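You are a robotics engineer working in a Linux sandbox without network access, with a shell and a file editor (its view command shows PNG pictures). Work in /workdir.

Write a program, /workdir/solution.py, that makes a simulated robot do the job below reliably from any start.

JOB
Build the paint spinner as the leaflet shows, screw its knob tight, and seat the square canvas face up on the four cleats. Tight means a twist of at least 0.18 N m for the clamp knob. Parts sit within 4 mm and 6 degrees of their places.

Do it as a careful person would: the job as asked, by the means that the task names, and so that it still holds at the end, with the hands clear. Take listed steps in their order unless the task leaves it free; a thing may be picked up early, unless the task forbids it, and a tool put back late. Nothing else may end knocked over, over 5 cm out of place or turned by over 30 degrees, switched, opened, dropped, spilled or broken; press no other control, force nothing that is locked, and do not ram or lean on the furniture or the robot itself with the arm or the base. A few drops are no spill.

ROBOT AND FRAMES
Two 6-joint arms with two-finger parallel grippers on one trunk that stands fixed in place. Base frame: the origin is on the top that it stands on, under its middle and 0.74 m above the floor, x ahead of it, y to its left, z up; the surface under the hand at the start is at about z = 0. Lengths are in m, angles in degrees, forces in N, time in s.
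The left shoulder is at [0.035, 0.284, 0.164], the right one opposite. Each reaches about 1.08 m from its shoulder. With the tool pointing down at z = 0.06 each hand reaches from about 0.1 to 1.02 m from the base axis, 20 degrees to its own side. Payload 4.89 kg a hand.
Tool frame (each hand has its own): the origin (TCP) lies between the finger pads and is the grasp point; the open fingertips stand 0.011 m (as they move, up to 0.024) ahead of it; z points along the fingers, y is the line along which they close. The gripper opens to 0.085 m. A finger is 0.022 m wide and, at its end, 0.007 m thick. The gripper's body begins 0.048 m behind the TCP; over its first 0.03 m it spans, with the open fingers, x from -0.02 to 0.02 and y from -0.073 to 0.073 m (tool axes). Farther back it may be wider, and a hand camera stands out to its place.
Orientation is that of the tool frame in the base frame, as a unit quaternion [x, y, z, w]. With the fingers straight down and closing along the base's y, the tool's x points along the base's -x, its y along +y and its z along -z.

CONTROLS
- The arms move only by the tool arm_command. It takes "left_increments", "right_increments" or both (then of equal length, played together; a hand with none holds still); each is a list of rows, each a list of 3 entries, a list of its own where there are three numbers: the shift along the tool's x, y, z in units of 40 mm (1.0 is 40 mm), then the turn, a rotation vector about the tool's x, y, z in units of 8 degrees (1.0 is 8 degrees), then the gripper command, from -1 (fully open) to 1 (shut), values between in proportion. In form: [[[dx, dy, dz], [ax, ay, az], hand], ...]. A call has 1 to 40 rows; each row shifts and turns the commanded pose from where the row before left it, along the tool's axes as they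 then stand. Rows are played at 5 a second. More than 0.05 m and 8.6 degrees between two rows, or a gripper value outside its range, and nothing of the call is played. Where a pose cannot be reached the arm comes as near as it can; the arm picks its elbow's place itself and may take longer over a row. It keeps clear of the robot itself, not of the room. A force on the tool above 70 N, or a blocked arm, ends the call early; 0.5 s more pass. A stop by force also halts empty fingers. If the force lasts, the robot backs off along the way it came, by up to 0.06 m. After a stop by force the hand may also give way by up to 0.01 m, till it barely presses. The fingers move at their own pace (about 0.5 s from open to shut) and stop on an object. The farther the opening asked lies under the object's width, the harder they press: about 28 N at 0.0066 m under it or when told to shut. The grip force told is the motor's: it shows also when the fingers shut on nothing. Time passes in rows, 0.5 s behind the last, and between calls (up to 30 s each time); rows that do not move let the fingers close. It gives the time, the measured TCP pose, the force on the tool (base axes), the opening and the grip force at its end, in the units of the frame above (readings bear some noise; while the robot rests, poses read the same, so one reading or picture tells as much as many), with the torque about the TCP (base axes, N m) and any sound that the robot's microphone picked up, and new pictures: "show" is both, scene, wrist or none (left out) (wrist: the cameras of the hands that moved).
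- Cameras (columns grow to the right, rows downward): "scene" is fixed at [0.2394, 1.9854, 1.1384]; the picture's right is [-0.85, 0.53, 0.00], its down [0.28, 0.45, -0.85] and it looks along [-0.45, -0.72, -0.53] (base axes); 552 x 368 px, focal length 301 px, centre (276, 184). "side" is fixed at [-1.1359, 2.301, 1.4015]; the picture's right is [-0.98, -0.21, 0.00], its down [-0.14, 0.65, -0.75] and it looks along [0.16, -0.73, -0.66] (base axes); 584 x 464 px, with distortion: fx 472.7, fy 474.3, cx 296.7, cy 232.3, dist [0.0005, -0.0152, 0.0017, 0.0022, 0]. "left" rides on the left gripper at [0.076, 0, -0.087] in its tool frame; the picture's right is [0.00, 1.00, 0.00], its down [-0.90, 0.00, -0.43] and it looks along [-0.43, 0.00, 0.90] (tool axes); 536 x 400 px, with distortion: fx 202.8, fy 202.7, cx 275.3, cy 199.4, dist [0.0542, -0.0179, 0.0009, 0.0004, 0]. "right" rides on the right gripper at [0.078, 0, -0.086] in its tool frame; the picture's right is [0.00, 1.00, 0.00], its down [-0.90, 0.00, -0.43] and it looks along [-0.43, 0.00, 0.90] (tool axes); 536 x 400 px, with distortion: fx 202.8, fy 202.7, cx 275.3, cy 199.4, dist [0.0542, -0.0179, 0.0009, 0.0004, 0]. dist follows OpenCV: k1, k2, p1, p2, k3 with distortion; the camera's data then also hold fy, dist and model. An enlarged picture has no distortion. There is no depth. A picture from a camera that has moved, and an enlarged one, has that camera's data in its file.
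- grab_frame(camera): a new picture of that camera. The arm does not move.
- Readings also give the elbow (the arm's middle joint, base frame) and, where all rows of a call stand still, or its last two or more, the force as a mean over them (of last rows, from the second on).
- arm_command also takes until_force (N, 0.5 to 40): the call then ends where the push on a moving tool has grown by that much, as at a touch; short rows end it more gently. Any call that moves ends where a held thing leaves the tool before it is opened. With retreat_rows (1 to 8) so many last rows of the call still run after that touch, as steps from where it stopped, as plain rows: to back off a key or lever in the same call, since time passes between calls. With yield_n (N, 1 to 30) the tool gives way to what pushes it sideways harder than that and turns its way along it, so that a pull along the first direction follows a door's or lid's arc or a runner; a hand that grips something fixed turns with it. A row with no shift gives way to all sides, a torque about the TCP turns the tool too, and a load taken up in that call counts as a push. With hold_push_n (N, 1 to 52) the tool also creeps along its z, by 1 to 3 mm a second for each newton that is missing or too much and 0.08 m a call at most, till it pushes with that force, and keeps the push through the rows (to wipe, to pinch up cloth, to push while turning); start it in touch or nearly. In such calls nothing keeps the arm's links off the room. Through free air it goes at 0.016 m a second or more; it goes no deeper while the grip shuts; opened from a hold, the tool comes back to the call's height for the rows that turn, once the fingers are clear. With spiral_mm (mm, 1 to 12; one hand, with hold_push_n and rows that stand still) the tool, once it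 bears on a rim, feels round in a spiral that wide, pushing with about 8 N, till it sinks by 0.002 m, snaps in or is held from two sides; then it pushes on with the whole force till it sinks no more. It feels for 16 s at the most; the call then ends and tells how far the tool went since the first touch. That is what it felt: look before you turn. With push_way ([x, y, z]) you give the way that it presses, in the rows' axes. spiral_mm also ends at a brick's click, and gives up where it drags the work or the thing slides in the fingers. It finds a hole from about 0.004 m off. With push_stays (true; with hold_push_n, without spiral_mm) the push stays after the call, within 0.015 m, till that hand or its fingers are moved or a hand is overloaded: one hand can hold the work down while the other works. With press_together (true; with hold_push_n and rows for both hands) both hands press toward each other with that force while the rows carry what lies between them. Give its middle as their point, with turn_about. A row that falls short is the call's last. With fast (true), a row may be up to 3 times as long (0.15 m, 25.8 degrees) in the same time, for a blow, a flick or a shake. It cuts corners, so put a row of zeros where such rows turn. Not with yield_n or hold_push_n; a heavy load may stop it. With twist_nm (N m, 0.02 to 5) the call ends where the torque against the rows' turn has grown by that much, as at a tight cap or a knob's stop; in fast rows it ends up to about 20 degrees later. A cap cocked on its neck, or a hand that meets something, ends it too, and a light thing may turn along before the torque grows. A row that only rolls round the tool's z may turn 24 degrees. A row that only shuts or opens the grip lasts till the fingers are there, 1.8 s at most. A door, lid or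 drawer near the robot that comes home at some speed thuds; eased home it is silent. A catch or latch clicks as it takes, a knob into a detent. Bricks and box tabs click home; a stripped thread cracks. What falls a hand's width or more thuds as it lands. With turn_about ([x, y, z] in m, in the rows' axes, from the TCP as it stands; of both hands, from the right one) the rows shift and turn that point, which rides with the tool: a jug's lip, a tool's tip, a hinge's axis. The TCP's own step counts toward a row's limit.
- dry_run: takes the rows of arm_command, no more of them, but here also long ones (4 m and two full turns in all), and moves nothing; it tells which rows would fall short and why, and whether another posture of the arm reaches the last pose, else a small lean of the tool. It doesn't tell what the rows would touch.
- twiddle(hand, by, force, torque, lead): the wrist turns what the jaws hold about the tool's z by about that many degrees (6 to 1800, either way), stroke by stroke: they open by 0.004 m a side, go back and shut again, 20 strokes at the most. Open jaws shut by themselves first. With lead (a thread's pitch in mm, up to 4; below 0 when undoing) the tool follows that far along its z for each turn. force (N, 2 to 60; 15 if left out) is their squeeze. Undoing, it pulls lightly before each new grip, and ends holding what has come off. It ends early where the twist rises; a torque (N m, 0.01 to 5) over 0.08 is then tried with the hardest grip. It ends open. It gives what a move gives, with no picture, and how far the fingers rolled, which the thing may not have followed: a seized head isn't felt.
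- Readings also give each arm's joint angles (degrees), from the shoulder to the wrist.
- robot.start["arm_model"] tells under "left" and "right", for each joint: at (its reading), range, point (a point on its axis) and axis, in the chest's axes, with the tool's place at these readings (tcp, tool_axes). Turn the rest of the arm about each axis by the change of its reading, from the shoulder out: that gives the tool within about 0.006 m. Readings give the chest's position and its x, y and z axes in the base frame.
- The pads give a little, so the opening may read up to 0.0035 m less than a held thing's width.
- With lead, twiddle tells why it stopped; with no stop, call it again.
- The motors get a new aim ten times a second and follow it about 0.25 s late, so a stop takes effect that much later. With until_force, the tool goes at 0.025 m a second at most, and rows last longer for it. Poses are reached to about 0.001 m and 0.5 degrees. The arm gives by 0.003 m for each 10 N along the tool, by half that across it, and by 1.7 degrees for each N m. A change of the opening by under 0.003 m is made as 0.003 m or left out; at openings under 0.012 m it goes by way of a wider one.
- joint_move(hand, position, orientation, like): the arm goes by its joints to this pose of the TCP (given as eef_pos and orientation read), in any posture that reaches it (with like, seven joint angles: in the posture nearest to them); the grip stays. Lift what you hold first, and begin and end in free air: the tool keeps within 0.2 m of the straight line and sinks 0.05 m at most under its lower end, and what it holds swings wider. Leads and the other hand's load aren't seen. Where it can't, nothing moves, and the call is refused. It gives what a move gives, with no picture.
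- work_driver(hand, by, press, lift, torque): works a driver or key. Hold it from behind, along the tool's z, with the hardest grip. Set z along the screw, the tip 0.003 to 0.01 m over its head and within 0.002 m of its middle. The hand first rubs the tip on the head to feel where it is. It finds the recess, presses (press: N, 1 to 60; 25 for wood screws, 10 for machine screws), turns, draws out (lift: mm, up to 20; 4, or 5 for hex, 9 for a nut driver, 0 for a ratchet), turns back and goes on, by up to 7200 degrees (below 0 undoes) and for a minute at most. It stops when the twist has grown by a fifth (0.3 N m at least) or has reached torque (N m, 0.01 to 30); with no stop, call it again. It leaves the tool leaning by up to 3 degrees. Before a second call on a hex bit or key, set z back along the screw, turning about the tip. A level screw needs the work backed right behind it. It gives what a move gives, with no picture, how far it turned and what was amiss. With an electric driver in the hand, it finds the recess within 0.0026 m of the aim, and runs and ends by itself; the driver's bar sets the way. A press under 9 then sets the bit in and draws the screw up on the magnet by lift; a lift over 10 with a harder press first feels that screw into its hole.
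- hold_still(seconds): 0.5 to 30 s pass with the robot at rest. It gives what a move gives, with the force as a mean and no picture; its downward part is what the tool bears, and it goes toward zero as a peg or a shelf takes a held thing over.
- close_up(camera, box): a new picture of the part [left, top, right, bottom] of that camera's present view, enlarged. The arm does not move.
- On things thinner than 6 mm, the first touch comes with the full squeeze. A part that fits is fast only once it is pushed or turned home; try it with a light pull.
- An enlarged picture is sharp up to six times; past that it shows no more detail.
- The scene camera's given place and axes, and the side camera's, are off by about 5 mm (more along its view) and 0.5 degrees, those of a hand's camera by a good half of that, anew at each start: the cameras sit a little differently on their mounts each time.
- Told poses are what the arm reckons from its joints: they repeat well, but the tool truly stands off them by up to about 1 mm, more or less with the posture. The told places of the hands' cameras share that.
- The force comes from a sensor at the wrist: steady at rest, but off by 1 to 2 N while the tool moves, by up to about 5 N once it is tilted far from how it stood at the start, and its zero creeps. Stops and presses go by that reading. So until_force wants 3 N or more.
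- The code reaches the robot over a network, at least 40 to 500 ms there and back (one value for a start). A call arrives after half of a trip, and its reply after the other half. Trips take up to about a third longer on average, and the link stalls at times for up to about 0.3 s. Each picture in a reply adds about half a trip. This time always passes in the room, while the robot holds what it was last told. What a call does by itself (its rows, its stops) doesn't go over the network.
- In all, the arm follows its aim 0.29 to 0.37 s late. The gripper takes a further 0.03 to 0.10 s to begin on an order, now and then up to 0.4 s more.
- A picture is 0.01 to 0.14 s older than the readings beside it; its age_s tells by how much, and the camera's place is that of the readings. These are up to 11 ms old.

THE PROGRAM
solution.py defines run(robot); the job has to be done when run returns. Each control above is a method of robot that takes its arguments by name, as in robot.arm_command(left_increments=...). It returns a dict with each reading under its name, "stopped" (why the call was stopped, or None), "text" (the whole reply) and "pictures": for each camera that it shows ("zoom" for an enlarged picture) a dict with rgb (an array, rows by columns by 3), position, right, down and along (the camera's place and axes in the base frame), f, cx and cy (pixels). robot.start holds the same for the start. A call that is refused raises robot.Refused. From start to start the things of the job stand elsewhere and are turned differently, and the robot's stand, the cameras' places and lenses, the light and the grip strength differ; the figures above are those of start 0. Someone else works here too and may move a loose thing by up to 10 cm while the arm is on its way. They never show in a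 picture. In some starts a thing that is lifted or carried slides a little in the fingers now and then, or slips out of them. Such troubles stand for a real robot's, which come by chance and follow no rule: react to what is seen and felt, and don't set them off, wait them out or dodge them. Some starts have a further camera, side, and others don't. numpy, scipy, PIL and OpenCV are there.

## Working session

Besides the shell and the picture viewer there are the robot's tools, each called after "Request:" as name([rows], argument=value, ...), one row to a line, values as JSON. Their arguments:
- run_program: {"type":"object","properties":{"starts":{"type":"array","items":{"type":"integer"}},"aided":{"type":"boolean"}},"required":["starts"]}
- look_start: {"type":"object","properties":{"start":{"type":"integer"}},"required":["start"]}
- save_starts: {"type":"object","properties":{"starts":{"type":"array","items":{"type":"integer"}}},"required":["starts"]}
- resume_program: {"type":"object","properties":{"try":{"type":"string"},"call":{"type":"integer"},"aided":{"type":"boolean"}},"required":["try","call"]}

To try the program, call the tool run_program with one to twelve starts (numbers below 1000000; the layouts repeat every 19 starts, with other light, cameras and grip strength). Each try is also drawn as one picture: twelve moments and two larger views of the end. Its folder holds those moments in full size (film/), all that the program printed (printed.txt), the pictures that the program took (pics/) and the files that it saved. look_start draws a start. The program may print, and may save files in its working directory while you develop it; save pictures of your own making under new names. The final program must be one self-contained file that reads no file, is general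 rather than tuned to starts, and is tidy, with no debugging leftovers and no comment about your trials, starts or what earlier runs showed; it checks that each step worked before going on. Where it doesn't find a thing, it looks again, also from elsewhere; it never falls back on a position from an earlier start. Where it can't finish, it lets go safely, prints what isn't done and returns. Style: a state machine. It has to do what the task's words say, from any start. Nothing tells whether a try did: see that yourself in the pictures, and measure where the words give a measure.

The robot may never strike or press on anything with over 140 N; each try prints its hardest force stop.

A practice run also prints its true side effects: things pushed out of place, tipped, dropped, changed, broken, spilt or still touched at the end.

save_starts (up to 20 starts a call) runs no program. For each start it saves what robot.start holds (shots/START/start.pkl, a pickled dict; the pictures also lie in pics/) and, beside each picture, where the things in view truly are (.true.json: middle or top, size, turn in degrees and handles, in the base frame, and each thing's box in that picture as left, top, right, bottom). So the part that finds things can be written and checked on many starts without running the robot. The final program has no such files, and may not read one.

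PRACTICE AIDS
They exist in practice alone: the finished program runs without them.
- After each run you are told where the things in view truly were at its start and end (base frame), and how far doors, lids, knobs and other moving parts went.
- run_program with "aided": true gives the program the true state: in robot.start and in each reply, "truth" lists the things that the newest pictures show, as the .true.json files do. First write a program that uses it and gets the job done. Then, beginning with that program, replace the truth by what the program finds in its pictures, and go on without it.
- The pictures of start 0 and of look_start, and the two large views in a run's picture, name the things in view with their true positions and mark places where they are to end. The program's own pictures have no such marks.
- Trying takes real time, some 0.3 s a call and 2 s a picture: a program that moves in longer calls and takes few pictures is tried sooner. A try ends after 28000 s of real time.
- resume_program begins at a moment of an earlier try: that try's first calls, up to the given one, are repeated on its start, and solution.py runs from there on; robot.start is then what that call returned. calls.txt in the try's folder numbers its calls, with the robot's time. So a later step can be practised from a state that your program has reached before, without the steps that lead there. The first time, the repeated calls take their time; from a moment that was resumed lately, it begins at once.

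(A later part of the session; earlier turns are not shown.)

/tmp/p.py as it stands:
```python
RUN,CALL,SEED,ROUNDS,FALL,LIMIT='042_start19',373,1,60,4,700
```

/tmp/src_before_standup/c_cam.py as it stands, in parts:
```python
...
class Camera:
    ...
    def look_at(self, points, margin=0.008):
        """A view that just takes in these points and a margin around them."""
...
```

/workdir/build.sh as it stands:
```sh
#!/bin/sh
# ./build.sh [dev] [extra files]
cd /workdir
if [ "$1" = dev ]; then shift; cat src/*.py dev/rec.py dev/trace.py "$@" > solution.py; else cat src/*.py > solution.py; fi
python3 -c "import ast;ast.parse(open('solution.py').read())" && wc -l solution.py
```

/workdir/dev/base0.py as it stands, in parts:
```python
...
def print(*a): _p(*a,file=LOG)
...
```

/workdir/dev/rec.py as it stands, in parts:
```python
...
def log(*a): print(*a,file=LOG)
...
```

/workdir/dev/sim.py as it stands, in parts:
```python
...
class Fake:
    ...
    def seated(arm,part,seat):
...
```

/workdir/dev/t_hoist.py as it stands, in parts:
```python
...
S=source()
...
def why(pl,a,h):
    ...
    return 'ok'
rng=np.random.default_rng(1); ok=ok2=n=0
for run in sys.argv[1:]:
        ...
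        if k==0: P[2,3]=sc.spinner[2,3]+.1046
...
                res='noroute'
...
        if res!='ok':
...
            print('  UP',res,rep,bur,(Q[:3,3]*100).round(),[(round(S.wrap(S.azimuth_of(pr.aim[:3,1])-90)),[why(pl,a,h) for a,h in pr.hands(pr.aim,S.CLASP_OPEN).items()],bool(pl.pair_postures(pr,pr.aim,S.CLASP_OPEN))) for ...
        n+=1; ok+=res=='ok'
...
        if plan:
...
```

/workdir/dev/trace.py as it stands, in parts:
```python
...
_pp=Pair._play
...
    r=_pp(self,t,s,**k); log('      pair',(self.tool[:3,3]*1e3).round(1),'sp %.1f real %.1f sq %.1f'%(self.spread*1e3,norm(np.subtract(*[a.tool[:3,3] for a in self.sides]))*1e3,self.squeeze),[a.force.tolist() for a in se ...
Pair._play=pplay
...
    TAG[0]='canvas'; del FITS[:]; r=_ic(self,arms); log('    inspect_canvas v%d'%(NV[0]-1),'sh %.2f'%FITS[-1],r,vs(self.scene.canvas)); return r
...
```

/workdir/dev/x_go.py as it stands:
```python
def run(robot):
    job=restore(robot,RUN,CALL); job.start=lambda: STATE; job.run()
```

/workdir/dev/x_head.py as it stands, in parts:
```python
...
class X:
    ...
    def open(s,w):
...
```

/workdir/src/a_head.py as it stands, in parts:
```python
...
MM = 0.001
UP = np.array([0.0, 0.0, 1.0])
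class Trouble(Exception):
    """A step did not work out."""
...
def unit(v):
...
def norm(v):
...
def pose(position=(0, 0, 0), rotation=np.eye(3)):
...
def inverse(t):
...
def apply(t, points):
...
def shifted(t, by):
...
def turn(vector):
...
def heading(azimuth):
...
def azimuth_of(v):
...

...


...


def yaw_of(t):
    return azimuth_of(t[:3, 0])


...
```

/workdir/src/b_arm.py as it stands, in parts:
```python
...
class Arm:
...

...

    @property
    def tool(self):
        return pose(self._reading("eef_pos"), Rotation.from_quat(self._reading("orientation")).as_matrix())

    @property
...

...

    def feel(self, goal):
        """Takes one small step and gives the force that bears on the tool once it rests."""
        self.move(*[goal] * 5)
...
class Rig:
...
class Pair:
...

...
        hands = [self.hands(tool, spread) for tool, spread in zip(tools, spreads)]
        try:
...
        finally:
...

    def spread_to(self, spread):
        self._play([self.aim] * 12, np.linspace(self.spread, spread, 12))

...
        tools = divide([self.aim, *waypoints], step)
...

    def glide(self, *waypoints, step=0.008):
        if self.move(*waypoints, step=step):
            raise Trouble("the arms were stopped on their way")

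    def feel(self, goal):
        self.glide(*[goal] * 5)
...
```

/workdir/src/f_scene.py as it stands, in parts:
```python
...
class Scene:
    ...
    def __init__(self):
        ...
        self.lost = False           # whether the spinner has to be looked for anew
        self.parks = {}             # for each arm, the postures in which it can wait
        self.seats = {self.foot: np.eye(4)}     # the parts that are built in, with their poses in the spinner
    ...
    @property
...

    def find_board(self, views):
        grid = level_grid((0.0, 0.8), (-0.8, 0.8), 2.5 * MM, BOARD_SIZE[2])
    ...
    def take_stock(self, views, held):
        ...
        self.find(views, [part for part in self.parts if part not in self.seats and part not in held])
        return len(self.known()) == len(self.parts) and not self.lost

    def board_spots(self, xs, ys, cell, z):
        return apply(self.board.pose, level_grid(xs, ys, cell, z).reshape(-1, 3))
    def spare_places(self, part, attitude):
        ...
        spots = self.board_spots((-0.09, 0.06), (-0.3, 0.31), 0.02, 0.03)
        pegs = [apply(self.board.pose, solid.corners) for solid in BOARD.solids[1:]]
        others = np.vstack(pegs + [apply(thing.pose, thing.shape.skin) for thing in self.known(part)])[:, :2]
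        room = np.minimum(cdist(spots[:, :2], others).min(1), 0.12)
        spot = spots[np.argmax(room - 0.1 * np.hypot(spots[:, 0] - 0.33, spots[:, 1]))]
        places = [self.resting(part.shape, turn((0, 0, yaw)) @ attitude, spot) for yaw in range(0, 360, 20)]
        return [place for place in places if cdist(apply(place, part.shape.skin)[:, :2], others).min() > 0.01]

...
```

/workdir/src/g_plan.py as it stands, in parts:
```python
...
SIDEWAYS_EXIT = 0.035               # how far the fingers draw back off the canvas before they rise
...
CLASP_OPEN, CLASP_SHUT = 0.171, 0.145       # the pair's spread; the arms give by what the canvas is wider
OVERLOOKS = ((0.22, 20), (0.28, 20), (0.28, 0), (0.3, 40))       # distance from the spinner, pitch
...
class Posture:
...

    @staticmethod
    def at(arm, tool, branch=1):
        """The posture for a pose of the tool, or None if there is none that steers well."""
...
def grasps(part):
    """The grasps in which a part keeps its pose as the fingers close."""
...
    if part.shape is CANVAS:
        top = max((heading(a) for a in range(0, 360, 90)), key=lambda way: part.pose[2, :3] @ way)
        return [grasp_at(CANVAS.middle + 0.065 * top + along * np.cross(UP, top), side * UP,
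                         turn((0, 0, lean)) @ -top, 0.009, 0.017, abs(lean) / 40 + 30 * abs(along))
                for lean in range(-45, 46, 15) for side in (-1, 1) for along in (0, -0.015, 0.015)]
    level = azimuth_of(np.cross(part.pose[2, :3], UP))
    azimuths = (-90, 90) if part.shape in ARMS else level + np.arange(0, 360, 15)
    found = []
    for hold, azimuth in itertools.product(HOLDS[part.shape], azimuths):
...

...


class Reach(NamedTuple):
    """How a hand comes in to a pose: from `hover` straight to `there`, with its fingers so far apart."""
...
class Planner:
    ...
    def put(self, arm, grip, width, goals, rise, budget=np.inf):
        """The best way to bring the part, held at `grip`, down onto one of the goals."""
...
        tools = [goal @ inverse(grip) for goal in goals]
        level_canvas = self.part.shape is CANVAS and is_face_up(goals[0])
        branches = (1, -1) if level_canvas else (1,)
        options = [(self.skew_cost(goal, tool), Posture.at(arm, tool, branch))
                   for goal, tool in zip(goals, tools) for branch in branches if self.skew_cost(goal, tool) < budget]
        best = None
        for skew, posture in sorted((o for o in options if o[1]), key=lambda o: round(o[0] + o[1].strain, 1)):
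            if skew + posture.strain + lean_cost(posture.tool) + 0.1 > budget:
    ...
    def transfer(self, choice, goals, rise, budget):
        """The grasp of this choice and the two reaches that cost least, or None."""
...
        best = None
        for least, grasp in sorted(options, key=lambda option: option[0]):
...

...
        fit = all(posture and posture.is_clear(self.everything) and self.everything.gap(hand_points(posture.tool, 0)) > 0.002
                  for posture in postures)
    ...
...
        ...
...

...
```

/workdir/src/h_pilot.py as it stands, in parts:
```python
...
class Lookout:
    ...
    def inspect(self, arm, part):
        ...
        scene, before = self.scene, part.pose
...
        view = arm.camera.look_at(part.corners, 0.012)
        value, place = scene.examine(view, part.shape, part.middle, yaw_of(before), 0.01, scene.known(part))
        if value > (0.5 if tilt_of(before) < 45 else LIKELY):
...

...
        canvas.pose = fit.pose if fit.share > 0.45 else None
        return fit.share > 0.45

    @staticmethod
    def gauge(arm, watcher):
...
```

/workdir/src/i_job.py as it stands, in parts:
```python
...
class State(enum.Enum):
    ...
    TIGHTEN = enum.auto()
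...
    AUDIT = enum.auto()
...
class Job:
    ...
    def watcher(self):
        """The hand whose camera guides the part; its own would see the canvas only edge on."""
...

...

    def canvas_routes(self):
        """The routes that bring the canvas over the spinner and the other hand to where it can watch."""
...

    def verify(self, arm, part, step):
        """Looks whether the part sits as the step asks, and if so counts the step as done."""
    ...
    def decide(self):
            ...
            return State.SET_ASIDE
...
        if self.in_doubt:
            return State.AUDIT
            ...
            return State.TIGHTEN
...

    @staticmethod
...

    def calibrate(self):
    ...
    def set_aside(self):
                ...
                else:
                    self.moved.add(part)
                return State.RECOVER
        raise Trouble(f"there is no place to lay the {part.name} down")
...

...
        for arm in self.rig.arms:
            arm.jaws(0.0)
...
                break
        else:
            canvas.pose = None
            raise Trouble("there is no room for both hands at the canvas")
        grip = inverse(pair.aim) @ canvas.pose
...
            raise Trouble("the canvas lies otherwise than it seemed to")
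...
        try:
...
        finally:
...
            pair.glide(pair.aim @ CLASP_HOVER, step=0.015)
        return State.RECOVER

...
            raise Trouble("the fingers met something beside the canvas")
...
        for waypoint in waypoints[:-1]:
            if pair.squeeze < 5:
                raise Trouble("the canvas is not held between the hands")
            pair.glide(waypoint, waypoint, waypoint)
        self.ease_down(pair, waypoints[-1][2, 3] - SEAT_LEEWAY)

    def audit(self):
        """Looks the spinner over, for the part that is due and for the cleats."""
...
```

```bash
cd /workdir && export OMP_NUM_THREADS=1 OPENBLAS_NUM_THREADS=1 && PYTHONPATH=tools python3 - <<'E'
from ed import *
f='src/g_plan.py'
sub(f,"CLASP = pose(CANVAS.middle + MM * UP, tool_down(0, 40))         # how the pair of hands holds the canvas, in its frame","CLASP = pose(CANVAS.middle, tool_down())    # how the pair of hands holds the canvas, in its frame")
sub(f,"CLASP_OPEN, CLASP_SHUT =","CLASP_HEIGHT = 0.165                        # at which it is carried, over the cleats\nCLASP_OPEN, CLASP_SHUT =")
between(f,"    def clasp_reaches(self, pair, tool):",None,'''    def pair_postures(self, pair, tool, spread, gap=0.002):
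        """The postures of both arms for this pose of the pair, if there is room for them."""
        postures = [Posture.at(arm, hand) for arm, hand in pair.hands(tool, spread).items()]
        fit = all(posture and posture.is_clear(self.everything) and self.everything.gap(hand_points(posture.tool, 0)) > gap
                  for posture in postures)
        return postures if fit and not postures[0].meets(postures[1]) else None

    def hoists(self, goals):
        """Ways for both hands to carry the canvas face up to one of the goals: the pair, and its waypoints."""
        def has_access(tool):
            return all(self.pair_postures(pair, tool @ pose(-back * UP), CLASP_OPEN) for back in (0, 0.03, 0.07, 0.12))

        def is_free(tool):
            return (self.everything.gap(apply(tool @ inverse(CLASP), CANVAS.skin)) > 0.001
                    and self.pair_postures(pair, tool, CLASP_SHUT))

        away = unit((self.part.middle - self.scene.top) * (1, 1, 0))
        pairs = [Pair(list(self.scene.parks), place @ CLASP, CLASP_OPEN) for place in quarter_turns(self.part.pose)]
        for out, pair in itertools.product((0, 0.06, 0.12), sorted(pairs, key=lambda pair: -abs(pair.aim[1, 1]))):
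            ends = sorted((goal @ CLASP for goal in goals), key=lambda end: -end[:3, 1] @ pair.aim[:3, 1])
            for end in ends[:len(ends) // 2] if has_access(pair.aim) else ():
                lifted = shifted(pair.aim, 0.016 * UP)
                drawn = shifted(lifted, out * away)
                raised, over = (shifted(tool, (CLASP_HEIGHT - tool[2, 3]) * UP) for tool in (drawn, end))
                waypoints = [lifted, drawn, raised, over, shifted(end, 0.014 * UP)]
                if has_access(end) and all(map(is_free, divide(waypoints, 0.02))):
                    yield pair, waypoints + [end]
''')
sub(f,"def pair_postures(self, pair, tool, spread, gap=0.002):","def pair_postures(self, pair, tool, spread):")
sub(f,"hand_points(posture.tool, 0)) > gap","hand_points(posture.tool, 0)) > 0.002")
sub(f,'''    if part.shape is CANVAS:
        top =''','''    if part.shape is CANVAS and is_face_down(part.pose):
        return [grasp_at(0.065 * heading(bar) + 0.005 * UP, side * heading(bar), turn(pitch * heading(bar)) @ UP, 0, 0.02, 0)
                for bar in range(0, 360, 90) for side in (-1, 1) for pitch in (-45, -30, 30, 45)]
    if part.shape is CANVAS:
        top =''')
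sub(f,'''class Reach(NamedTuple):''','''def handiest(goals, tool):
    """Those goals of a part at which the hand, standing so in the part's frame, leans least."""
    steepness = -np.array(goals)[:, 2, :3] @ tool[:3, 2]
    return list(itertools.compress(goals, steepness > steepness.max() - 0.01))


class Reach(NamedTuple):''')
sub(f,'''        tools = [goal @ inverse(grip) for goal in goals]
''','''        goals = handiest(goals, inverse(grip))
        tools = [goal @ inverse(grip) for goal in goals]
''')
between(f,"        options = [(grasp.cost + lean_cost(self.part.pose @ grasp.tool)","        best = None\n        for least",'''        ends = [(grasp, handiest(goals, grasp.tool)[0] @ grasp.tool) for grasp in choice if goals]
        options = [(grasp.cost + lean_cost(self.part.pose @ grasp.tool) + lean_cost(end), grasp)
                   for grasp, end in ends if lean_of(end) < 92]
''')
f='src/a_head.py'
sub(f,'''def yaw_of(t):''','''def is_face_up(t):
    return tilt_of(t) < 55


def is_face_down(t):
    return tilt_of(t) > 125


def yaw_of(t):''')
sub('src/g_plan.py',"CANVAS and tilt_of(goals[0]) < 45","CANVAS and is_face_up(goals[0])")
f='src/f_scene.py'
between(f,"    def canvas_astray(self):","    def find_board(",'''    def buried(self):
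        """Whether the canvas lies on the spinner without being seated."""
        canvas = self.canvas
        return (canvas in self.known(*self.seats) and (is_face_up(canvas.pose) or is_face_down(canvas.pose))
                and canvas.corners[:, 2].max() > 0.075 and norm(canvas.middle - self.top) < 0.2)

''')
f='src/h_pilot.py'
sub(f,'''        view = arm.camera.look_at(part.corners, 0.012)
        value, place = scene.examine''','''        if part.shape is CANVAS and abs(tilt_of(before) - 90) > 6:
            return self.inspect_fallen_canvas([arm])
        view = arm.camera.look_at(part.corners, 0.012)
        value, place = scene.examine''')
between(f,"    def inspect_canvas(self):","    @staticmethod\n    def gauge",'''    def inspect_fallen_canvas(self, arms):
        """Measures with these hands' cameras how the canvas lies; tells whether it showed."""
        canvas = self.scene.canvas
        views = [arm.camera.look_at(canvas.corners, 0.012) for arm in arms]
        screens = self.scene.known(canvas) + [view.fingers for view in views]
        fit = Fit(views, CANVAS, canvas.pose, (0.003, 0.003, 0.002, 2, 2, 2), screens, reach=4 * MM)
        canvas.pose = fit.pose if fit.share > 0.45 else None
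        return fit.share > 0.45

''')
f='src/i_job.py'
sub(f,"    STAND_UP = enum.auto()","    HOIST = enum.auto()")
between(f,"        if self.scene.canvas_astray and not self.holding:","        if self.in_doubt:",'''        if self.scene.buried and not self.holding:
            return self.fetch(self.scene.canvas)
''')
sub(f,"        return State.PLAN if self.candidates else State.SURVEY\n",'''        return self.fetch(self.candidates[0]) if self.candidates else State.SURVEY

    @staticmethod
    def fetch(part):
        """A canvas that lies face up is too wide for one hand."""
        return State.HOIST if part.shape is CANVAS and is_face_up(part.pose) else State.PLAN
''')
sub(f,"return self.arm.other if self.part.shape is CANVAS else self.arm","return self.arm.other if self.part.shape is CANVAS and not self.detour else self.arm")
between(f,'''        if part.shape is CANVAS:
            return []''',"    def canvas_routes",'''        if part.shape is CANVAS:
            attitudes = [place[:3, :3] for place in quarter_turns(RACK) if is_face_down(part.pose)]
        else:
            rest = turn(80 * unit(np.cross(UP, axis + (1e-6, 0, 0)))) @ UP if part.shape is CLEAT else UP
            attitudes = [swing(axis, axis if as_it_is else rest) @ part.pose[:3, :3]]
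        return [shifted(place, 0.002 * UP) for attitude in attitudes for place in self.scene.spare_places(part, attitude)]

''')
between(f,"        sideways = self.part.shape is CANVAS and","    def verify(",'''        canvas = self.part.shape is CANVAS
        out = arm.aim @ pose(-SIDEWAYS_EXIT * canvas * UP)
        arm.glide(out, out, shifted(out, (0.04 if canvas else 0.07) * UP), step=0.015)

''')
sub(f,'''                self.moved.add(part)
''','''                if part.shape is CANVAS:
                    part.pose = edge_up(part.pose)
                else:
                    self.moved.add(part)
''')
between(f,"    def stand_up(self):","    def audit(self):",'''    def hoist(self):
        """Takes a canvas that lies face up between both hands: off the spinner if it is on it, and else onto the cleats."""
        scene, canvas, planner = self.scene, self.scene.canvas, Planner(self.scene, self.scene.canvas)
        for arm in self.rig.arms:
            arm.jaws(0.0)
        goals = scene.spare_places(canvas, np.eye(3)) if scene.buried else self.goals(self.open_steps)
        for pair, waypoints in itertools.islice(planner.hoists(goals), 12):
            if self.pilot.follow(self.pilot.routes_for_both(*planner.pair_postures(pair, pair.aim @ pose(-0.12 * UP), CLASP_OPEN))):
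                break
        else:
            canvas.pose = None
            raise Trouble("there is no room for both hands at the canvas")
        grip = inverse(pair.aim) @ canvas.pose
        if not (self.lookout.inspect_fallen_canvas(self.rig.arms) and is_near(pair.aim @ grip, canvas.pose, 0.005, 4)):
            raise Trouble("the canvas lies otherwise than it seemed to")
        pair.aim, canvas.pose, self.in_doubt = canvas.pose @ inverse(grip), None, True
        try:
            self.carry_between(pair, *waypoints)
        finally:
            pair.spread_to(CLASP_OPEN)
            pair.glide(pair.aim @ pose(-0.12 * UP), step=0.015)
        return State.RECOVER

    def carry_between(self, pair, *waypoints):
        """Comes down beside the canvas, clasps it, and carries it along the waypoints till it bears at the last."""
        there, pair.aim = pair.aim, pair.aim @ pose(-0.12 * UP)
        pair.glide(there @ pose(-0.03 * UP), step=0.015)
        if pair.move(there, step=0.004, until_force=5):
            raise Trouble("the fingers met something beside the canvas")
        pair.spread_to(CLASP_SHUT)
        for waypoint in waypoints[:-1]:
            if pair.squeeze < 5:
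                raise Trouble("the canvas is not held between the hands")
            pair.glide(waypoint, waypoint, waypoint)
        self.ease_down(pair, waypoints[-1][2, 3] - SEAT_LEEWAY)

''')
sub(f,'''        pair.aim, canvas.pose, self.in_doubt = canvas.pose @ inverse(grip), None, True
        try:
            self.carry_between(pair, *waypoints)''','''        there, canvas.pose, self.in_doubt = canvas.pose @ inverse(grip), None, True
        pair.aim = pair.aim @ CLASP_HOVER
        try:
            self.carry_between(pair, there, waypoints)''')
sub(f,"def carry_between(self, pair, *waypoints):","def carry_between(self, pair, there, waypoints):")
sub(f,"        there, pair.aim = pair.aim, pair.aim @ pose(-0.12 * UP)\n","")
sub(f,"pair.aim @ pose(-0.12 * UP)","pair.aim @ CLASP_HOVER",0)
sub(f,'''            if self.pilot.follow(self.pilot.routes_for_both(*planner.pair_postures(pair, pair.aim @ CLASP_HOVER, CLASP_OPEN))):''','''            hovers = planner.pair_postures(pair, pair.aim @ CLASP_HOVER, CLASP_OPEN)
            if self.pilot.follow(self.pilot.routes_for_both(*hovers)):''')
f='src/g_plan.py'
sub(f,"CLASP_HEIGHT = ","CLASP_HOVER = pose(-0.12 * UP)              # from where the pair comes in\nCLASP_HEIGHT = ")
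sub(f,'''            return all(self.pair_postures(pair, tool @ pose(-back * UP), CLASP_OPEN) for back in (0, 0.03, 0.07, 0.12))''','''            way_out = divide([tool, tool, tool @ CLASP_HOVER], 0.04)
            return all(self.pair_postures(pair, place, CLASP_OPEN) for place in way_out)''')
f='src/b_arm.py'
between(f,"    def _play(self, tools, spreads):","    def feel(self, goal):\n        self.glide",'''    def _play(self, tools, spreads, **options):
        hands = [self.hands(tool, spread) for tool, spread in zip(tools, spreads)]
        try:
            return self.rig.play({arm: [hand[arm] for hand in hands] for arm in self.sides}, **options)
        finally:
            tips = [arm.aim @ inverse(self.HAND) @ upright((0, 0, 0), -90 * side) for arm, side in self.sides.items()]
            across = tips[1][:3, 3] - tips[0][:3, 3]
            self.aim, self.spread = shifted(tips[0], across / 2), norm(across)

    def spread_to(self, spread):
        self._play([self.aim] * 12, np.linspace(self.spread, spread, 12))

    def move(self, *waypoints, step, **options):
        tools = divide([self.aim, *waypoints], step)
        return self._play(tools, [self.spread] * len(tools), **options)

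    def glide(self, *waypoints, step=0.008):
        if self.move(*waypoints, step=step):
            raise Trouble("the arms were stopped on their way")

''')
sub(f,'''    @property
    def tool(self):
        return pose(np.mean([arm.tool[:3, 3] for arm in self.sides], axis=0), self.aim[:3, :3])
''','''    @property
    def tool(self):
        return shifted(self.aim, np.mean([(arm.tool - arm.aim)[:3, 3] for arm in self.sides], axis=0))
''')
sub('dev/trace.py',"def pplay(self,t,s):\n    _pp(self,t,s);","def pplay(self,t,s,**k):\n    r=_pp(self,t,s,**k);")
sub('dev/trace.py',"if 0 else '')\nPair._play","if 0 else ''); return r\nPair._play")
sub('dev/trace.py',"_ic=Lookout.inspect_canvas\ndef ic(self):","_ic=Lookout.inspect_fallen_canvas\ndef ic(self,arms):")
sub('dev/trace.py',"r=_ic(self);","r=_ic(self,arms);")
sub('dev/trace.py',"Lookout.inspect_canvas=ic","Lookout.inspect_fallen_canvas=ic")
s=open('dev/t_hoist.py').read()
i=s.index("        sc.canvas.pose=P; t=")
s=s[:i]+'''        sc.canvas.pose=P; t=time.time(); pl=S.Planner(sc,sc.canvas); res='none'; job.done=set(S.LEAFLET[:-1]); job.part=sc.canvas
        for rep in range(2):
            bur=sc.buried; res='none'
            for pair,w in S.itertools.islice(pl.hoists(sc.spare_places(sc.canvas,np.eye(3)) if bur else job.goals(job.open_steps)),12):
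                res='noroute'
                if job.pilot.routes_for_both(*pl.pair_postures(pair,pair.aim@S.CLASP_HOVER,S.CLASP_OPEN)): res='ok'; break
            if res!='ok' or not bur: break
            sc.canvas.pose=w[-1]@S.inverse(S.CLASP)
        if res!='ok':
            Q=sc.canvas.pose; prs=[S.Pair(job.rig.arms,p@S.CLASP,0) for p in S.quarter_turns(Q)[:2]]
            print('  UP',res,rep,bur,(Q[:3,3]*100).round(),[(round(S.wrap(S.azimuth_of(pr.aim[:3,1])-90)),[why(pl,a,h) for a,h in pr.hands(pr.aim,S.CLASP_OPEN).items()],bool(pl.pair_postures(pr,pr.aim,S.CLASP_OPEN))) for pr in prs])
        n+=1; ok+=res=='ok'
        sc.canvas.pose=P@S.TURNED_OVER; plan=pl.transfer(S.grasps(sc.canvas),job.spare_places(False),.04,20); c2=None
        if plan:
            sc.canvas.pose=S.edge_up(plan[2].there.tool@S.inverse(plan[0].tool)); p2=S.Planner(sc,sc.canvas).transfer(S.grasps(sc.canvas),job.goals(job.open_steps),.04,np.inf); c2=p2 and p2[1].cost+p2[2].cost
        ok2+=bool(c2)
        if not c2: print('  DOWN',(P[:3,3]*100).round(),bool(plan),len(job.spare_places(False)))
    print(run,(sc.top[:2]*100).round(),'%.0fs'%(time.time()-t))
print(ok,ok2,n)
'''
s=s.replace("ok=n=0","ok=ok2=n=0")
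open('dev/t_hoist.py','w').write(s)
E
timeout 570 python3 dev/t_hoist.py 54_32 54_33 54_36 | tr -d "'"
```

```text
  UP none 0 True [37.  9. 11.] [(172, [ok, ok], True), (-98, [ok, ok], True)]
  UP none 0 False [ 42. -10.   3.] [(18, [H:lower, ok], False), (108, [H:leafl, ok], False)]
  UP none 0 True [20.  7.  9.] [(14, [ok, ok], True), (104, [ok, L:camer], False)]
  UP none 0 True [32. 23. 12.] [(70, [self, ok], False), (160, [ok, ok], True)]
  UP none 0 True [40.  3. 12.] [(41, [ok, ok], True), (131, [ok, ok], True)]
54_32 [37.  9.] 1s
54_33 [33. -6.] 1s
  UP none 0 True [44. -6. 11.] [(45, [ok, ok], True), (135, [ok, ok], True)]
  UP none 0 True [39. -4.  6.] [(49, [ok, ok], True), (139, [ok, ok], True)]
54_36 [44. -6.] 1s
17 24 24
```

```bash
cd /workdir && export OMP_NUM_THREADS=1 OPENBLAS_NUM_THREADS=1 && python3 - <<'E'
s=open('dev/t_hoist.py').read()
s=s.replace("        n+=1;","""        if res!='ok' and bur:
            G=sc.spare_places(sc.canvas,np.eye(3)); print('     ',len(G),G and G[0][:3,3].round(2),collections.Counter(tuple(why(pl,a,h) for a,h in S.Pair(job.rig.arms,g@S.CLASP,0).hands(g@S.CLASP,S.CLASP_OPEN).items()) for g in G).most_common(3),[round(pl.everything.gap(S.apply(S.shifted(Q,(0,0,z)),S.CANVAS.skin)),4) for z in (.016,.03)],[round(pl.everything.gap(S.apply(S.shifted(g,(0,0,.014)),S.CANVAS.skin)),3) for g in G[:3]])
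        n+=1;""")
open('dev/t_hoist.py','w').write(s)
E
timeout 570 python3 dev/t_hoist.py 54_32 54_36 | tr -d "'"
```

```text
  UP none 0 True [37.  9. 11.] [(172, [ok, ok], True), (-98, [ok, ok], True)]
      18 [0.41 0.29 0.01] [((ok, L:hub), 4), ((lim2, H:leafl), 4), ((ok, L:upper), 2)] [np.float64(0.0056), np.float64(0.0196)] [np.float64(0.014), np.float64(0.014), np.float64(0.014)]
  UP none 0 False [ 42. -10.   3.] [(18, [H:lower, ok], False), (108, [H:leafl, ok], False)]
  UP none 0 True [20.  7.  9.] [(14, [ok, ok], True), (104, [ok, L:camer], False)]
      18 [0.41 0.29 0.01] [((ok, L:hub), 4), ((lim2, H:leafl), 4), ((ok, L:upper), 2)] [np.float64(0.016), np.float64(0.0178)] [np.float64(0.014), np.float64(0.014), np.float64(0.014)]
  UP none 0 True [32. 23. 12.] [(70, [self, ok], False), (160, [ok, ok], True)]
      18 [0.41 0.29 0.01] [((ok, L:hub), 4), ((lim2, H:leafl), 4), ((ok, L:upper), 2)] [np.float64(0.0135), np.float64(0.0275)] [np.float64(0.014), np.float64(0.014), np.float64(0.014)]
  UP none 0 True [40.  3. 12.] [(41, [ok, ok], True), (131, [ok, ok], True)]
      18 [0.41 0.29 0.01] [((ok, L:hub), 4), ((lim2, H:leafl), 4), ((ok, L:upper), 2)] [np.float64(0.015), np.float64(0.029)] [np.float64(0.014), np.float64(0.014), np.float64(0.014)]
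54_32 [37.  9.] 1s
  UP none 0 True [44. -6. 11.] [(45, [ok, ok], True), (135, [ok, ok], True)]
      0 [] [] [0.03, 0.03] []
  UP none 0 False [ 33. -23.   2.] [(68, [ok, H:board], False), (158, [ok, self], False)]
  UP none 0 True [36. -4.  6.] [(78, [ok, ok], True), (168, [ok, ok], True)]
      0 [] [] [np.float64(0.016), 0.03] []
  UP none 0 False [ 42. -17.   3.] [(83, [ok, H:leafl], False), (173, [H:foot, ok], False)]
54_36 [44. -6.] 1s
7 16 16
```

```bash
cd /workdir && export OMP_NUM_THREADS=1 OPENBLAS_NUM_THREADS=1 && PYTHONPATH=tools python3 - <<'E'
from ed import *
f='src/f_scene.py'
between(f,"    def board_spots(","        pegs = [",'''    def spare_places(self, part, attitude, choice=1):
        """Poses in which the part, in this attitude, can be laid down at so many of the board's freest spots."""
        spots = apply(self.board.pose, level_grid((-0.11, 0.06), (-0.34, 0.35), 0.02, 0.03).reshape(-1, 3))
''')
between(f,"        spot = spots[np.argmax(room","        return [place for place in places if cdist",'''        spots = spots[np.argsort(0.1 * np.hypot(spots[:, 0] - 0.33, spots[:, 1]) - room)[:3 * choice:3]]
        places = [self.resting(part.shape, turn((0, 0, yaw)) @ attitude, spot) for spot in spots for yaw in range(0, 360, 20)]
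''')
sub('src/i_job.py',"scene.spare_places(canvas, np.eye(3))","scene.spare_places(canvas, np.eye(3), 15)")
f='src/g_plan.py'
between(f,"CLASP = pose(CANVAS.middle, tool_down())","CLASP_HOVER",'''CLASPS = [pose(CANVAS.middle + (along, 0, 0), tool_down(0, pitch))       # of the pair of hands, in the canvas's frame
          for along, pitch in ((0, 0), (0.025, 0), (0, 25), (0.025, -25))]
''')
between(f,"    def hoists(self, goals):",None,'''    def hoists(self, goals):
        """Ways for both hands to carry the canvas face up to one of the goals: the pair, and its waypoints."""
        def has_access(tool):
            way_out = divide([tool, tool, tool @ CLASP_HOVER], 0.04)
            return all(self.pair_postures(pair, place, CLASP_OPEN) for place in way_out)

        def is_free(tool):
            return (self.everything.gap(apply(tool @ inverse(clasp), CANVAS.skin)) > 0.001
                    and self.pair_postures(pair, tool, CLASP_SHUT))

        away = unit((self.part.middle - self.scene.top) * (1, 1, 0))
        for clasp, start, out in itertools.product(CLASPS, quarter_turns(self.part.pose), (0, 0.06, 0.12)):
            pair = Pair(list(self.scene.parks), start @ clasp, CLASP_OPEN)
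            ends = sorted((goal @ clasp for goal in goals), key=lambda end: -end[:3, 1] @ start[:3, 1])
            for end in filter(has_access, ends[:len(ends) // 2]) if has_access(pair.aim) else ():
                lifted = shifted(pair.aim, 0.016 * UP)
                drawn = shifted(lifted, out * away)
                raised, over = (shifted(tool, (CLASP_HEIGHT - tool[2, 3]) * UP) for tool in (drawn, end))
                waypoints = [lifted, drawn, raised, over, shifted(end, 0.014 * UP)]
                if all(map(is_free, divide(waypoints, 0.02))):
                    yield pair, waypoints + [end]
                    break
''')
s=open('dev/t_hoist.py').read().replace("S.CLASP,","S.CLASPS[0],").replace("w[-1]@S.inverse(S.CLASP)","w[-1]@S.inverse(pair.aim)@sc.canvas.pose").replace("np.eye(3))","np.eye(3),15)"); open('dev/t_hoist.py','w').write(s)
E
timeout 570 python3 dev/t_hoist.py 54_32 54_33 54_36 54_38 54_40 | tr -d "'" | cut -c1-200
```

```text
54_32 [37.  9.] 2s
54_33 [33. -6.] 2s
54_36 [44. -6.] 1s
54_38 [41. -5.] 1s
  UP none 0 False [ 42. -12.   3.] [(90, [ok, H:leafl], False), (180, [H:lower, ok], False)]
54_40 [37.  6.] 1s
39 40 40
```

```bash
cd /workdir && echo "RUN,CALL,STATE='054_start32',328,State.AUDIT" > /tmp/p.py; cat dev/x_go.py; ./build.sh dev dev/resume.py /tmp/p.py dev/x_go.py; sed -i 's/job=restore(robot,RUN,CALL); job.start/job=restore(robot,RUN,CALL); job.in_doubt=STATE is State.AUDIT; job.start/' dev/x_go.py; ./build.sh dev dev/resume.py /tmp/p.py dev/x_go.py
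```

```text
def run(robot):
    job=restore(robot,RUN,CALL); job.start=lambda: STATE; job.run()
2573 solution.py
2573 solution.py
```

Request:
resume_program(try="054_start32", call=328, aided=true)

```text
start 32: the program ran to its end; ended at 1023 s after 99 calls; force stops 0; side effects: none; picture: runs/062_start32/film.png
truly, at the start (base frame, m): spinner foot middle [0.37, 0.095, 0.037], turned 82.0 degrees; spinner hub middle [0.111, 0.154, 0.03], turned -112.0 degrees; lower arm middle [0.345, 0.33, 0.015], turned -90.0 degrees; upper arm middle [0.405, 0.33, 0.015], turned -90.0 degrees; canvas cleat middle [0.486, -0.275, 0.033], turned 173.0 degrees; square canvas middle [0.44, -0.185, 0.085], turned -90.0 degrees; mailer leaflet middle [0.624, 0.585, 0.133], turned -90.0 degrees; spinner leaflet middle [0.635, 0.05, 0.133], turned -89.0 degrees
truly, at the end (base frame, m): spinner foot middle [0.37, 0.095, 0.037], turned 82.0 degrees; thrust bearing middle [0.371, 0.095, 0.038], turned -70.0 degrees; spinner hub middle [0.37, 0.095, 0.073], turned -54.0 degrees; lower arm middle [0.37, 0.095, 0.081], turned -53.0 degrees; upper arm middle [0.37, 0.095, 0.081], turned 37.0 degrees; canvas cleat middle [0.425, 0.136, 0.1], turned -75.0 degrees; square canvas middle [0.369, 0.094, 0.122], turned 172.0 degrees
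The spinner is built, its knob is tight and the canvas is seated.
```

```bash
cd /workdir && grep -v "feel" runs/062_start32/log.txt | cut -c1-210 | head -50; cat runs/062_start32/printed.txt | tail -5 | cut -c1-200
```

```text
  #1 hold_st right {'seconds': 0.5} [0.3645, -0.4129, 0.5256] F [0.2, 1.3, 0.7] w 0.036  
AUDIT canvas #329 t782 cpu1
    is_seated v0 sh 0.10 False canvas None 
SURVEY canvas #332 t792 cpu2
     [('canvas', ([306, -179, 31], 177))]
AUDIT canvas #353 t829 cpu12
    locate v9 sh 0.60  hub [369.2  94.8  72.7] t0 y127 | err [-0.8 -0.2 -0.3] t0 y-54.0 
    is_seated v10 sh 0.76 True cleat [327.7 151.   99.8] t1 y127 | err [-0.3 -0.  -0.2] t0 y163.0 
    is_seated v11 sh 0.73 True cleat [410.8  39.4  98.9] t0 y-53 | err [-0.2  0.4 -1.1] t0 y152.0 
    is_seated v12 sh 0.77 True cleat [314.1  52.3  99.6] t0 y-143 | err [ 0.1  0.3 -0.4] t0 y99.0 
    is_seated v13 sh 0.75 True cleat [424.5 136.3  99. ] t0 y37 | err [-0.5  0.3 -1. ] t0 y-75.0 
PLAN canvas #359 t843 cpu13
    plan left detour cost 1.6+4.2 lean 27/60 w 20 [ 62.  25. 117. 159. 112.  52.] [-24.  17. 115.  73.  76.   8.]
APPROACH canvas #359 t843 cpu14
    inspect_canvas v14 sh 0.95 True canvas [ 307.1 -179.2   30.9] t179 y-96 | err [ 1.1 -0.2  0.9] t179 y-96.0
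    inspect v14 sh 0.95 True canvas [ 307.1 -179.2   30.9] t179 y-96 | err [ 1.1 -0.2  0.9] t179 y-96.0 
GRASP canvas #363 t858 cpu14
  #366 arm_com left {'until_force': 5} [0.3032, -0.1133, 0.0555] F [0.6, 0.7, 0.2] w 0.0384  
  #368 arm_com left {'until_force': 12} [0.3035, -0.1133, 0.094] F [0.6, 0.8, -1.6] w 0.0211  
SET_ASIDE canvas #368 t867 cpu14
  #371 arm_com left {'until_force': 9, 'yield_n': 1.5} [0.383, 0.3507, 0.114] F [-1.0, -6.4, 1.8] w 0.0211  
  #372 arm_com left {'until_force': 4} [0.3826, 0.3502, 0.096] F [-0.9, -7.0, 3.7] w 0.0211 TOUCH 
RECOVER canvas #374 t887 cpu15
PLAN canvas #374 t887 cpu15
    plan left  cost 0.1+7.8 lean 0/90 w 17 [  0. -15. 130. 116.  90. -50.] [ 57.  54.  66.  30. 132. -90.]
APPROACH canvas #374 t887 cpu15
    locate v15 sh 0.62  hub [369.6  94.9  72.7] t0 y127 | err [-0.4 -0.1 -0.3] t0 y-54.0 
    inspect v16 sh 0.93 True canvas [405.6 283.8  84.3] t90 y-50 | err [ 0.6 -0.2 -0.7] t90 y-50.0 
GRASP canvas #380 t905 cpu17
  #382 arm_com left {'until_force': 5} [0.4062, 0.2839, 0.1647] F [1.2, -0.7, 0.1] w 0.0352  
  #384 arm_com left {'until_force': 12} [0.4059, 0.2838, 0.2142] F [0.5, -0.6, -1.3] w 0.0168  
CARRY canvas #384 t916 cpu17
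INSERT canvas #389 t944 cpu17
    locate v17 sh 0.68  hub [369.1  95.2  72.7] t0 y127 | err [-0.9  0.2 -0.3] t0 y-54.0 
    gauge v18 sh 0.84  canvas [370.   94.1 161.1] t0 y172 | err [ 0.   0.1 -0.9] t0 y172.0 d [ 0.2  1.  -0.8] r [ 0.4 -0.1 -0.3] w 16.8
CHECK canvas #412 t982 cpu18
    is_seated v19 sh 0.90 True canvas None 
AUDIT  #413 t982 cpu18
    is_seated v20 sh 0.83 True canvas None 
    locate v21 sh 0.75  hub [368.8  94.3  72.7] t0 y127 | err [-1.2 -0.7 -0.3] t0 y-54.0 
    under v22-25 missing 0
FINISH  #425 t1013 cpu19
The spinner is built, its knob is tight and the canvas is seated.
```

```bash
cd /workdir && grep -n "#390 \|#391 " runs/042_start19/log.txt | cut -c1-100; grep -n "#366 " runs/042_start29/log.txt | cut -c1-100; echo "RUN,CALL,STATE='042_start19',390,State.AUDIT" > /tmp/p.py; ./build.sh dev dev/resume.py /tmp/p.py dev/x_go.py
```

```text
290:CHECK canvas #390 t895 cpu48
293:RECOVER canvas #391 t895 cpu48
294:AUDIT canvas #391 t895 cpu48
269:CHECK canvas #366 t848 cpu42
2573 solution.py
```

Request:
resume_program(try="042_start19", call=390, aided=true)

```text
start 19: the program ran to its end; ended at 2451 s after 742 calls; force stops 0; side effects: none; picture: runs/063_start19/film.png
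truly, at the start (base frame, m): spinner foot middle [0.404, -0.049, 0.037], turned 136.0 degrees; thrust bearing middle [0.301, 0.145, 0.014], turned 17.0 degrees; spinner hub middle [0.239, 0.3, 0.039], turned 38.0 degrees; lower arm middle [0.484, 0.207, 0.015], turned -96.0 degrees; upper arm middle [0.405, 0.23, 0.015], turned -90.0 degrees; brass washer middle [0.245, -0.215, 0.019], turned -90.0 degrees; canvas cleat middle [0.491, -0.198, 0.033], turned 113.0 degrees; canvas cleat middle [0.381, -0.429, 0.033], turned 124.0 degrees; canvas cleat middle [0.302, -0.416, 0.021], turned 157.0 degrees; canvas cleat middle [0.387, -0.306, 0.033], turned -112.0 degrees; square canvas middle [0.44, -0.285, 0.085], turned -90.0 degrees; spinner leaflet middle [0.63, -0.035, 0.133], turned -90.0 degrees; spinner board middle [0.355, -0.035, 0.017], turned -90.0 degrees
truly, at the end (base frame, m): spinner foot middle [0.404, -0.049, 0.037], turned 136.0 degrees; thrust bearing middle [0.404, -0.05, 0.038], turned 26.0 degrees; spinner hub middle [0.404, -0.049, 0.073], turned 53.0 degrees; lower arm middle [0.404, -0.049, 0.081], turned -36.0 degrees; upper arm middle [0.404, -0.049, 0.081], turned -128.0 degrees; brass washer middle [0.404, -0.05, 0.089], turned -44.0 degrees; canvas cleat middle [0.39, 0.114, 0.021], turned -92.0 degrees; canvas cleat middle [0.362, -0.104, 0.1], turned -78.0 degrees; canvas cleat middle [0.447, 0.005, 0.1], turned -116.0 degrees; square canvas middle [0.325, 0.143, 0.034], turned 10.0 degrees; clamp knob middle [0.404, -0.049, 0.099], turned -47.0 degrees
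AUDIT: the spinner has moved or turned
SURVEY: not found: cleat, cleat
SURVEY: not found: cleat, cleat
SURVEY: not found: cleat, cleat
SURVEY: not found: cleat, cleat
SURVEY: not found: cleat, cleat
SURVEY: not found: cleat, cleat
SURVEY: not found: cleat, cleat
SURVEY: not found: cleat, cleat
SURVEY: not found: cleat, cleat
SURVEY: not found: cleat, cleat
SURVEY: not found: cleat, cleat
SURVEY: not found: cleat, cleat
SURVEY: not found: cleat, cleat
Not done: put in a cleat; put in a cleat; seat the canvas
```

```bash
cd /workdir && grep -v "feel" runs/063_start19/log.txt | cut -c1-150 | head -70
```

```text
  #1 hold_st right {'seconds': 0.5} [0.3669, 0.0593, 0.1654] F [0.1, -2.2, 1.7] w 0.0273  
AUDIT canvas #391 t896 cpu1
    is_seated v0 sh 0.57 False canvas None 
SURVEY canvas #395 t913 cpu2
     [('canvas', ([418, -44, 128], 5))]
HOIST canvas #415 t942 cpu12
    inspect_canvas v10 sh 0.67 True canvas [418.8 -43.3 127.1] t5 y103 | err [0.8 0.7 0.1] t6 y13.0
      pair [421.4 -42.8 157.4] sp 171.0 real 201.7 sq 0.2 [[0.2, -0.5, -0.8], [-0.1, -0.7, -0.9]] 
  #423 arm_com left {'until_force': 5} [0.5192, -0.02, 0.1404] F [0.1, -0.3, -0.9] w 0.0  
      pair [419.3 -42.8 127. ] sp 171.0 real 202.2 sq 0.1 [[0.1, -0.3, -0.9], [-0.1, -0.7, -0.8]] 
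      pair [419.2 -42.6 127.4] sp 145.0 real 181.1 sq 10.0 [[9.9, 2.1, -1.1], [-9.4, -3.0, 0.8]] 
      pair [418.6 -42.7 143.5] sp 145.0 real 181.0 sq 10.1 [[9.75, 1.85, -2.37], [-9.76, -3.47, -0.63]] 
      pair [418.7 -43.1 143.8] sp 145.0 real 180.9 sq 10.4 [[9.94, 2.15, -2.49], [-9.91, -3.51, -0.64]] 
      pair [418.5 -43.  165. ] sp 145.0 real 181.1 sq 9.6 [[8.93, 1.89, -2.42], [-9.5, -3.1, -0.88]] 
      pair [324.4 144.2 165.8] sp 145.0 real 181.2 sq 9.2 [[9.22, 0.96, -1.36], [-8.92, -2.43, -1.68]] 
      pair [324.3 144.4  33.9] sp 145.0 real 181.3 sq 7.3 [[7.58, 0.68, 2.48], [-6.66, -2.9, 1.37]] 
      pair [324.2 144.4  33.8] sp 145.0 real 181.3 sq 6.5 [[7.05, 0.19, 2.59], [-5.66, -2.38, 1.48]] 
      pair [324.3 144.6  32.8] sp 145.0 real 181.1 sq 6.6 [[6.75, 0.57, 2.41], [-6.21, -2.4, 1.18]] 
      pair [324.2 144.6  32.6] sp 145.0 real 181.2 sq 6.2 [[6.63, 0.41, 2.41], [-5.4, -2.93, 1.24]] 
      pair [324.2 145.   31.2] sp 145.0 real 181.2 sq 7.3 [[7.26, 0.39, 2.6], [-6.9, -3.62, 1.94]] 
      pair [324.3 144.7  30.6] sp 145.0 real 181.4 sq 7.8 [[7.81, 0.69, 3.15], [-7.55, -2.09, 1.86]] 
      pair [324.3 144.7  28.5] sp 145.0 real 180.9 sq 6.6 [[6.68, 0.43, 1.03], [-6.13, -2.46, 0.25]] 
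      pair [324.3 144.4  27. ] sp 145.0 real 180.5 sq 4.8 [[4.81, 0.34, 0.29], [-4.44, -2.15, -0.53]] 
      pair [324.2 144.3  25.7] sp 145.0 real 179.8 sq 4.0 [[4.23, 0.05, 0.26], [-3.61, -1.88, -0.83]] 
      pair [324.2 144.2  25.3] sp 145.0 real 179.6 sq 4.3 [[4.49, 0.21, 0.32], [-3.96, -1.94, -0.89]] 
      pair [324.3 144.4  23.6] sp 145.0 real 179.2 sq 3.4 [[3.58, -0.11, 0.08], [-2.98, -1.85, -0.95]] 
      pair [323.9 144.5  22.4] sp 145.0 real 178.8 sq 3.1 [[3.35, -0.3, -0.03], [-2.65, -1.88, -0.82]] 
      pair [324.2 144.9  21.6] sp 145.0 real 178.5 sq 1.8 [[2.1, -0.52, -0.25], [-1.44, -1.51, -0.74]] 
      pair [324.2 144.2  20.8] sp 145.0 real 177.9 sq 2.3 [[2.43, -0.34, 0.03], [-2.14, -1.07, -0.35]] 
      pair [324.2 144.6  19.6] sp 145.0 real 178.0 sq 0.6 [[0.94, -0.69, -0.4], [-0.17, -0.99, -0.65]] 
      pair [324.  144.4  18.6] sp 145.0 real 177.8 sq 0.1 [[0.35, -0.54, -0.47], [0.18, -0.81, -0.85]] 
      pair [324.1 144.3  17.3] sp 145.0 real 178.0 sq 0.0 [[0.24, -0.52, -0.35], [0.22, -0.92, -0.73]] 
      pair [324.2 144.4  16.6] sp 145.0 real 177.9 sq 0.1 [[0.3, -0.49, -0.26], [0.17, -1.09, -0.95]] 
      pair [324.  144.4  15.4] sp 145.0 real 177.8 sq 0.2 [[0.33, -0.64, -0.32], [0.04, -0.76, -1.02]] 
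      pair [324.  144.5  14.3] sp 145.0 real 177.8 sq 0.2 [[0.47, -0.56, -0.48], [0.11, -0.68, -1.03]] 
      pair [324.  144.5  13.3] sp 145.0 real 177.7 sq 0.2 [[0.48, -0.59, -0.45], [0.06, -0.83, -0.8]] 
      pair [324.  144.3  12.9] sp 145.0 real 177.9 sq 0.0 [[0.12, -0.54, 1.24], [0.2, -1.18, -0.32]] 
      pair [324.  144.6  12.7] sp 171.0 real 204.2 sq -1.9 [[-3.4, -1.1, 3.5], [0.4, -0.5, -0.8]] 
      pair [324.4 144.3 132.5] sp 171.0 real 205.2 sq -0.0 [[0.2, -0.4, -0.9], [0.3, -0.8, -1.3]] 
RECOVER canvas #452 t1030 cpu14
AUDIT canvas #452 t1030 cpu14
    is_seated v11 sh 0.21 False canvas None 
SURVEY canvas #454 t1033 cpu15
     [('canvas', ([325, 143, 35], 9))]
AUDIT canvas #474 t1066 cpu26
    locate v20 sh 0.46 EXC hub [404.2 -48.4  72.7] t0 y54 | err [ 0.2  0.6 -0.3] t0 y53.0 
TROUBLE audit the spinner has moved or turned
RECOVER canvas #476 t1080 cpu29
AUDIT canvas #476 t1080 cpu29
    locate v21 sh 0.48  hub [404.6 -48.9  72.7] t0 y52 | err [ 0.6  0.1 -0.3] t0 y53.0 
    is_seated v22 sh 0.83 True cleat [447.1   5.6 100.6] t0 y52 | err [0.1 0.6 0.6] t0 y-116.0 
    is_seated v23 sh 0.85 True cleat [ 362.6 -103.3   99.9] t0 y-128 | err [ 0.6  0.7 -0.1] t0 y-78.0 
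    is_seated v24 sh 0.07 False cleat None 
    is_seated v25 sh 0.11 False cleat None 
SURVEY cleat #482 t1084 cpu30
TROUBLE survey not found: cleat, cleat
RECOVER cleat #527 t1166 cpu67
AUDIT cleat #527 t1166 cpu67
    locate v44 sh 0.61  hub [404.2 -48.7  72.7] t0 y52 | err [ 0.2  0.3 -0.3] t0 y53.0 
    is_seated v45 sh 0.81 True cleat [446.9   5.6 100.3] t0 y52 | err [-0.1  0.6  0.3] t0 y-116.0 
    is_seated v46 sh 0.84 True cleat [ 362.4 -103.1   99.8] t0 y-128 | err [ 0.4  0.9 -0.2] t0 y-78.0 
    is_seated v47 sh 0.06 False cleat None 
    is_seated v48 sh 0.15 False cleat None 
SURVEY cleat #533 t1194 cpu68
TROUBLE survey not found: cleat, cleat
RECOVER cleat #577 t1270 cpu103
AUDIT cleat #577 t1270 cpu103
    locate v67 sh 0.61  hub [404.6 -48.5  72.7] t0 y52 | err [ 0.6  0.5 -0.3] t0 y53.0 
    is_seated v68 sh 0.79 True cleat [447.2   5.8 100.4] t0 y52 | err [0.2 0.8 0.4] t0 y-116.0 
    is_seated v69 sh 0.86 True cleat [ 362.6 -103.1   99.9] t0 y-128 | err [ 0.6  0.9 -0.1] t0 y-78.0 
```

```bash
cd /workdir && PYTHONPATH=tools python3 - <<'E'
from ed import *
f='src/f_scene.py'
sub(f,'''        self.parks = {} ''','''        self.strays = []            # cleats seen on the table while the canvas hides which ones are built in
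        self.parks = {} ''')
sub(f,'''        return len(self.known()) == len(self.parts) and not self.lost
''','''        self.strays = [Thing(CLEAT, place) for view in views if self.buried for _, place in self.sightings(view, CLEAT)]
        return len(self.known()) == len(self.parts) and not self.lost
''')
sub(f,"for thing in self.known(part)])[:, :2]","for thing in self.known(part) + self.strays])[:, :2]")
sub('src/g_plan.py',"0.171, 0.145","0.17, 0.143")
sub('dev/trace.py',"r=_pp(self,t,s,**k); log('      pair'","r=_pp(self,t,s,**k); log('      pair feel' if len(t)==5 else '      pair'")
E
./build.sh dev dev/resume.py /tmp/p.py dev/x_go.py
```

```text
2575 solution.py
```

Request:
resume_program(try="042_start19", call=390, aided=true)

```text
start 19: the program ran to its end; ended at 1603 s after 330 calls; force stops 0; side effects: none; picture: runs/064_start19/film.png
truly, at the start (base frame, m): spinner foot middle [0.404, -0.049, 0.037], turned 136.0 degrees; thrust bearing middle [0.301, 0.145, 0.014], turned 17.0 degrees; spinner hub middle [0.239, 0.3, 0.039], turned 38.0 degrees; lower arm middle [0.484, 0.207, 0.015], turned -96.0 degrees; upper arm middle [0.405, 0.23, 0.015], turned -90.0 degrees; brass washer middle [0.245, -0.215, 0.019], turned -90.0 degrees; canvas cleat middle [0.491, -0.198, 0.033], turned 113.0 degrees; canvas cleat middle [0.381, -0.429, 0.033], turned 124.0 degrees; canvas cleat middle [0.302, -0.416, 0.021], turned 157.0 degrees; canvas cleat middle [0.387, -0.306, 0.033], turned -112.0 degrees; square canvas middle [0.44, -0.285, 0.085], turned -90.0 degrees; spinner leaflet middle [0.63, -0.035, 0.133], turned -90.0 degrees; spinner board middle [0.355, -0.035, 0.017], turned -90.0 degrees
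truly, at the end (base frame, m): spinner foot middle [0.404, -0.049, 0.037], turned 136.0 degrees; thrust bearing middle [0.405, -0.05, 0.038], turned 26.0 degrees; spinner hub middle [0.405, -0.049, 0.073], turned 55.0 degrees; lower arm middle [0.405, -0.049, 0.081], turned -34.0 degrees; upper arm middle [0.405, -0.049, 0.081], turned -126.0 degrees; canvas cleat middle [0.462, -0.088, 0.1], turned -138.0 degrees; canvas cleat middle [0.347, -0.01, 0.1], turned 171.0 degrees; square canvas middle [0.405, -0.049, 0.122], turned 10.0 degrees
AUDIT: the spinner has moved or turned
GRASP: the fingers met something on their way to the cleat
GRASP: the fingers met something on their way to the cleat
APPROACH: the cleat lies otherwise than it seemed to
APPROACH: the cleat lies otherwise than it seemed to
The spinner is built, its knob is tight and the canvas is seated.
```

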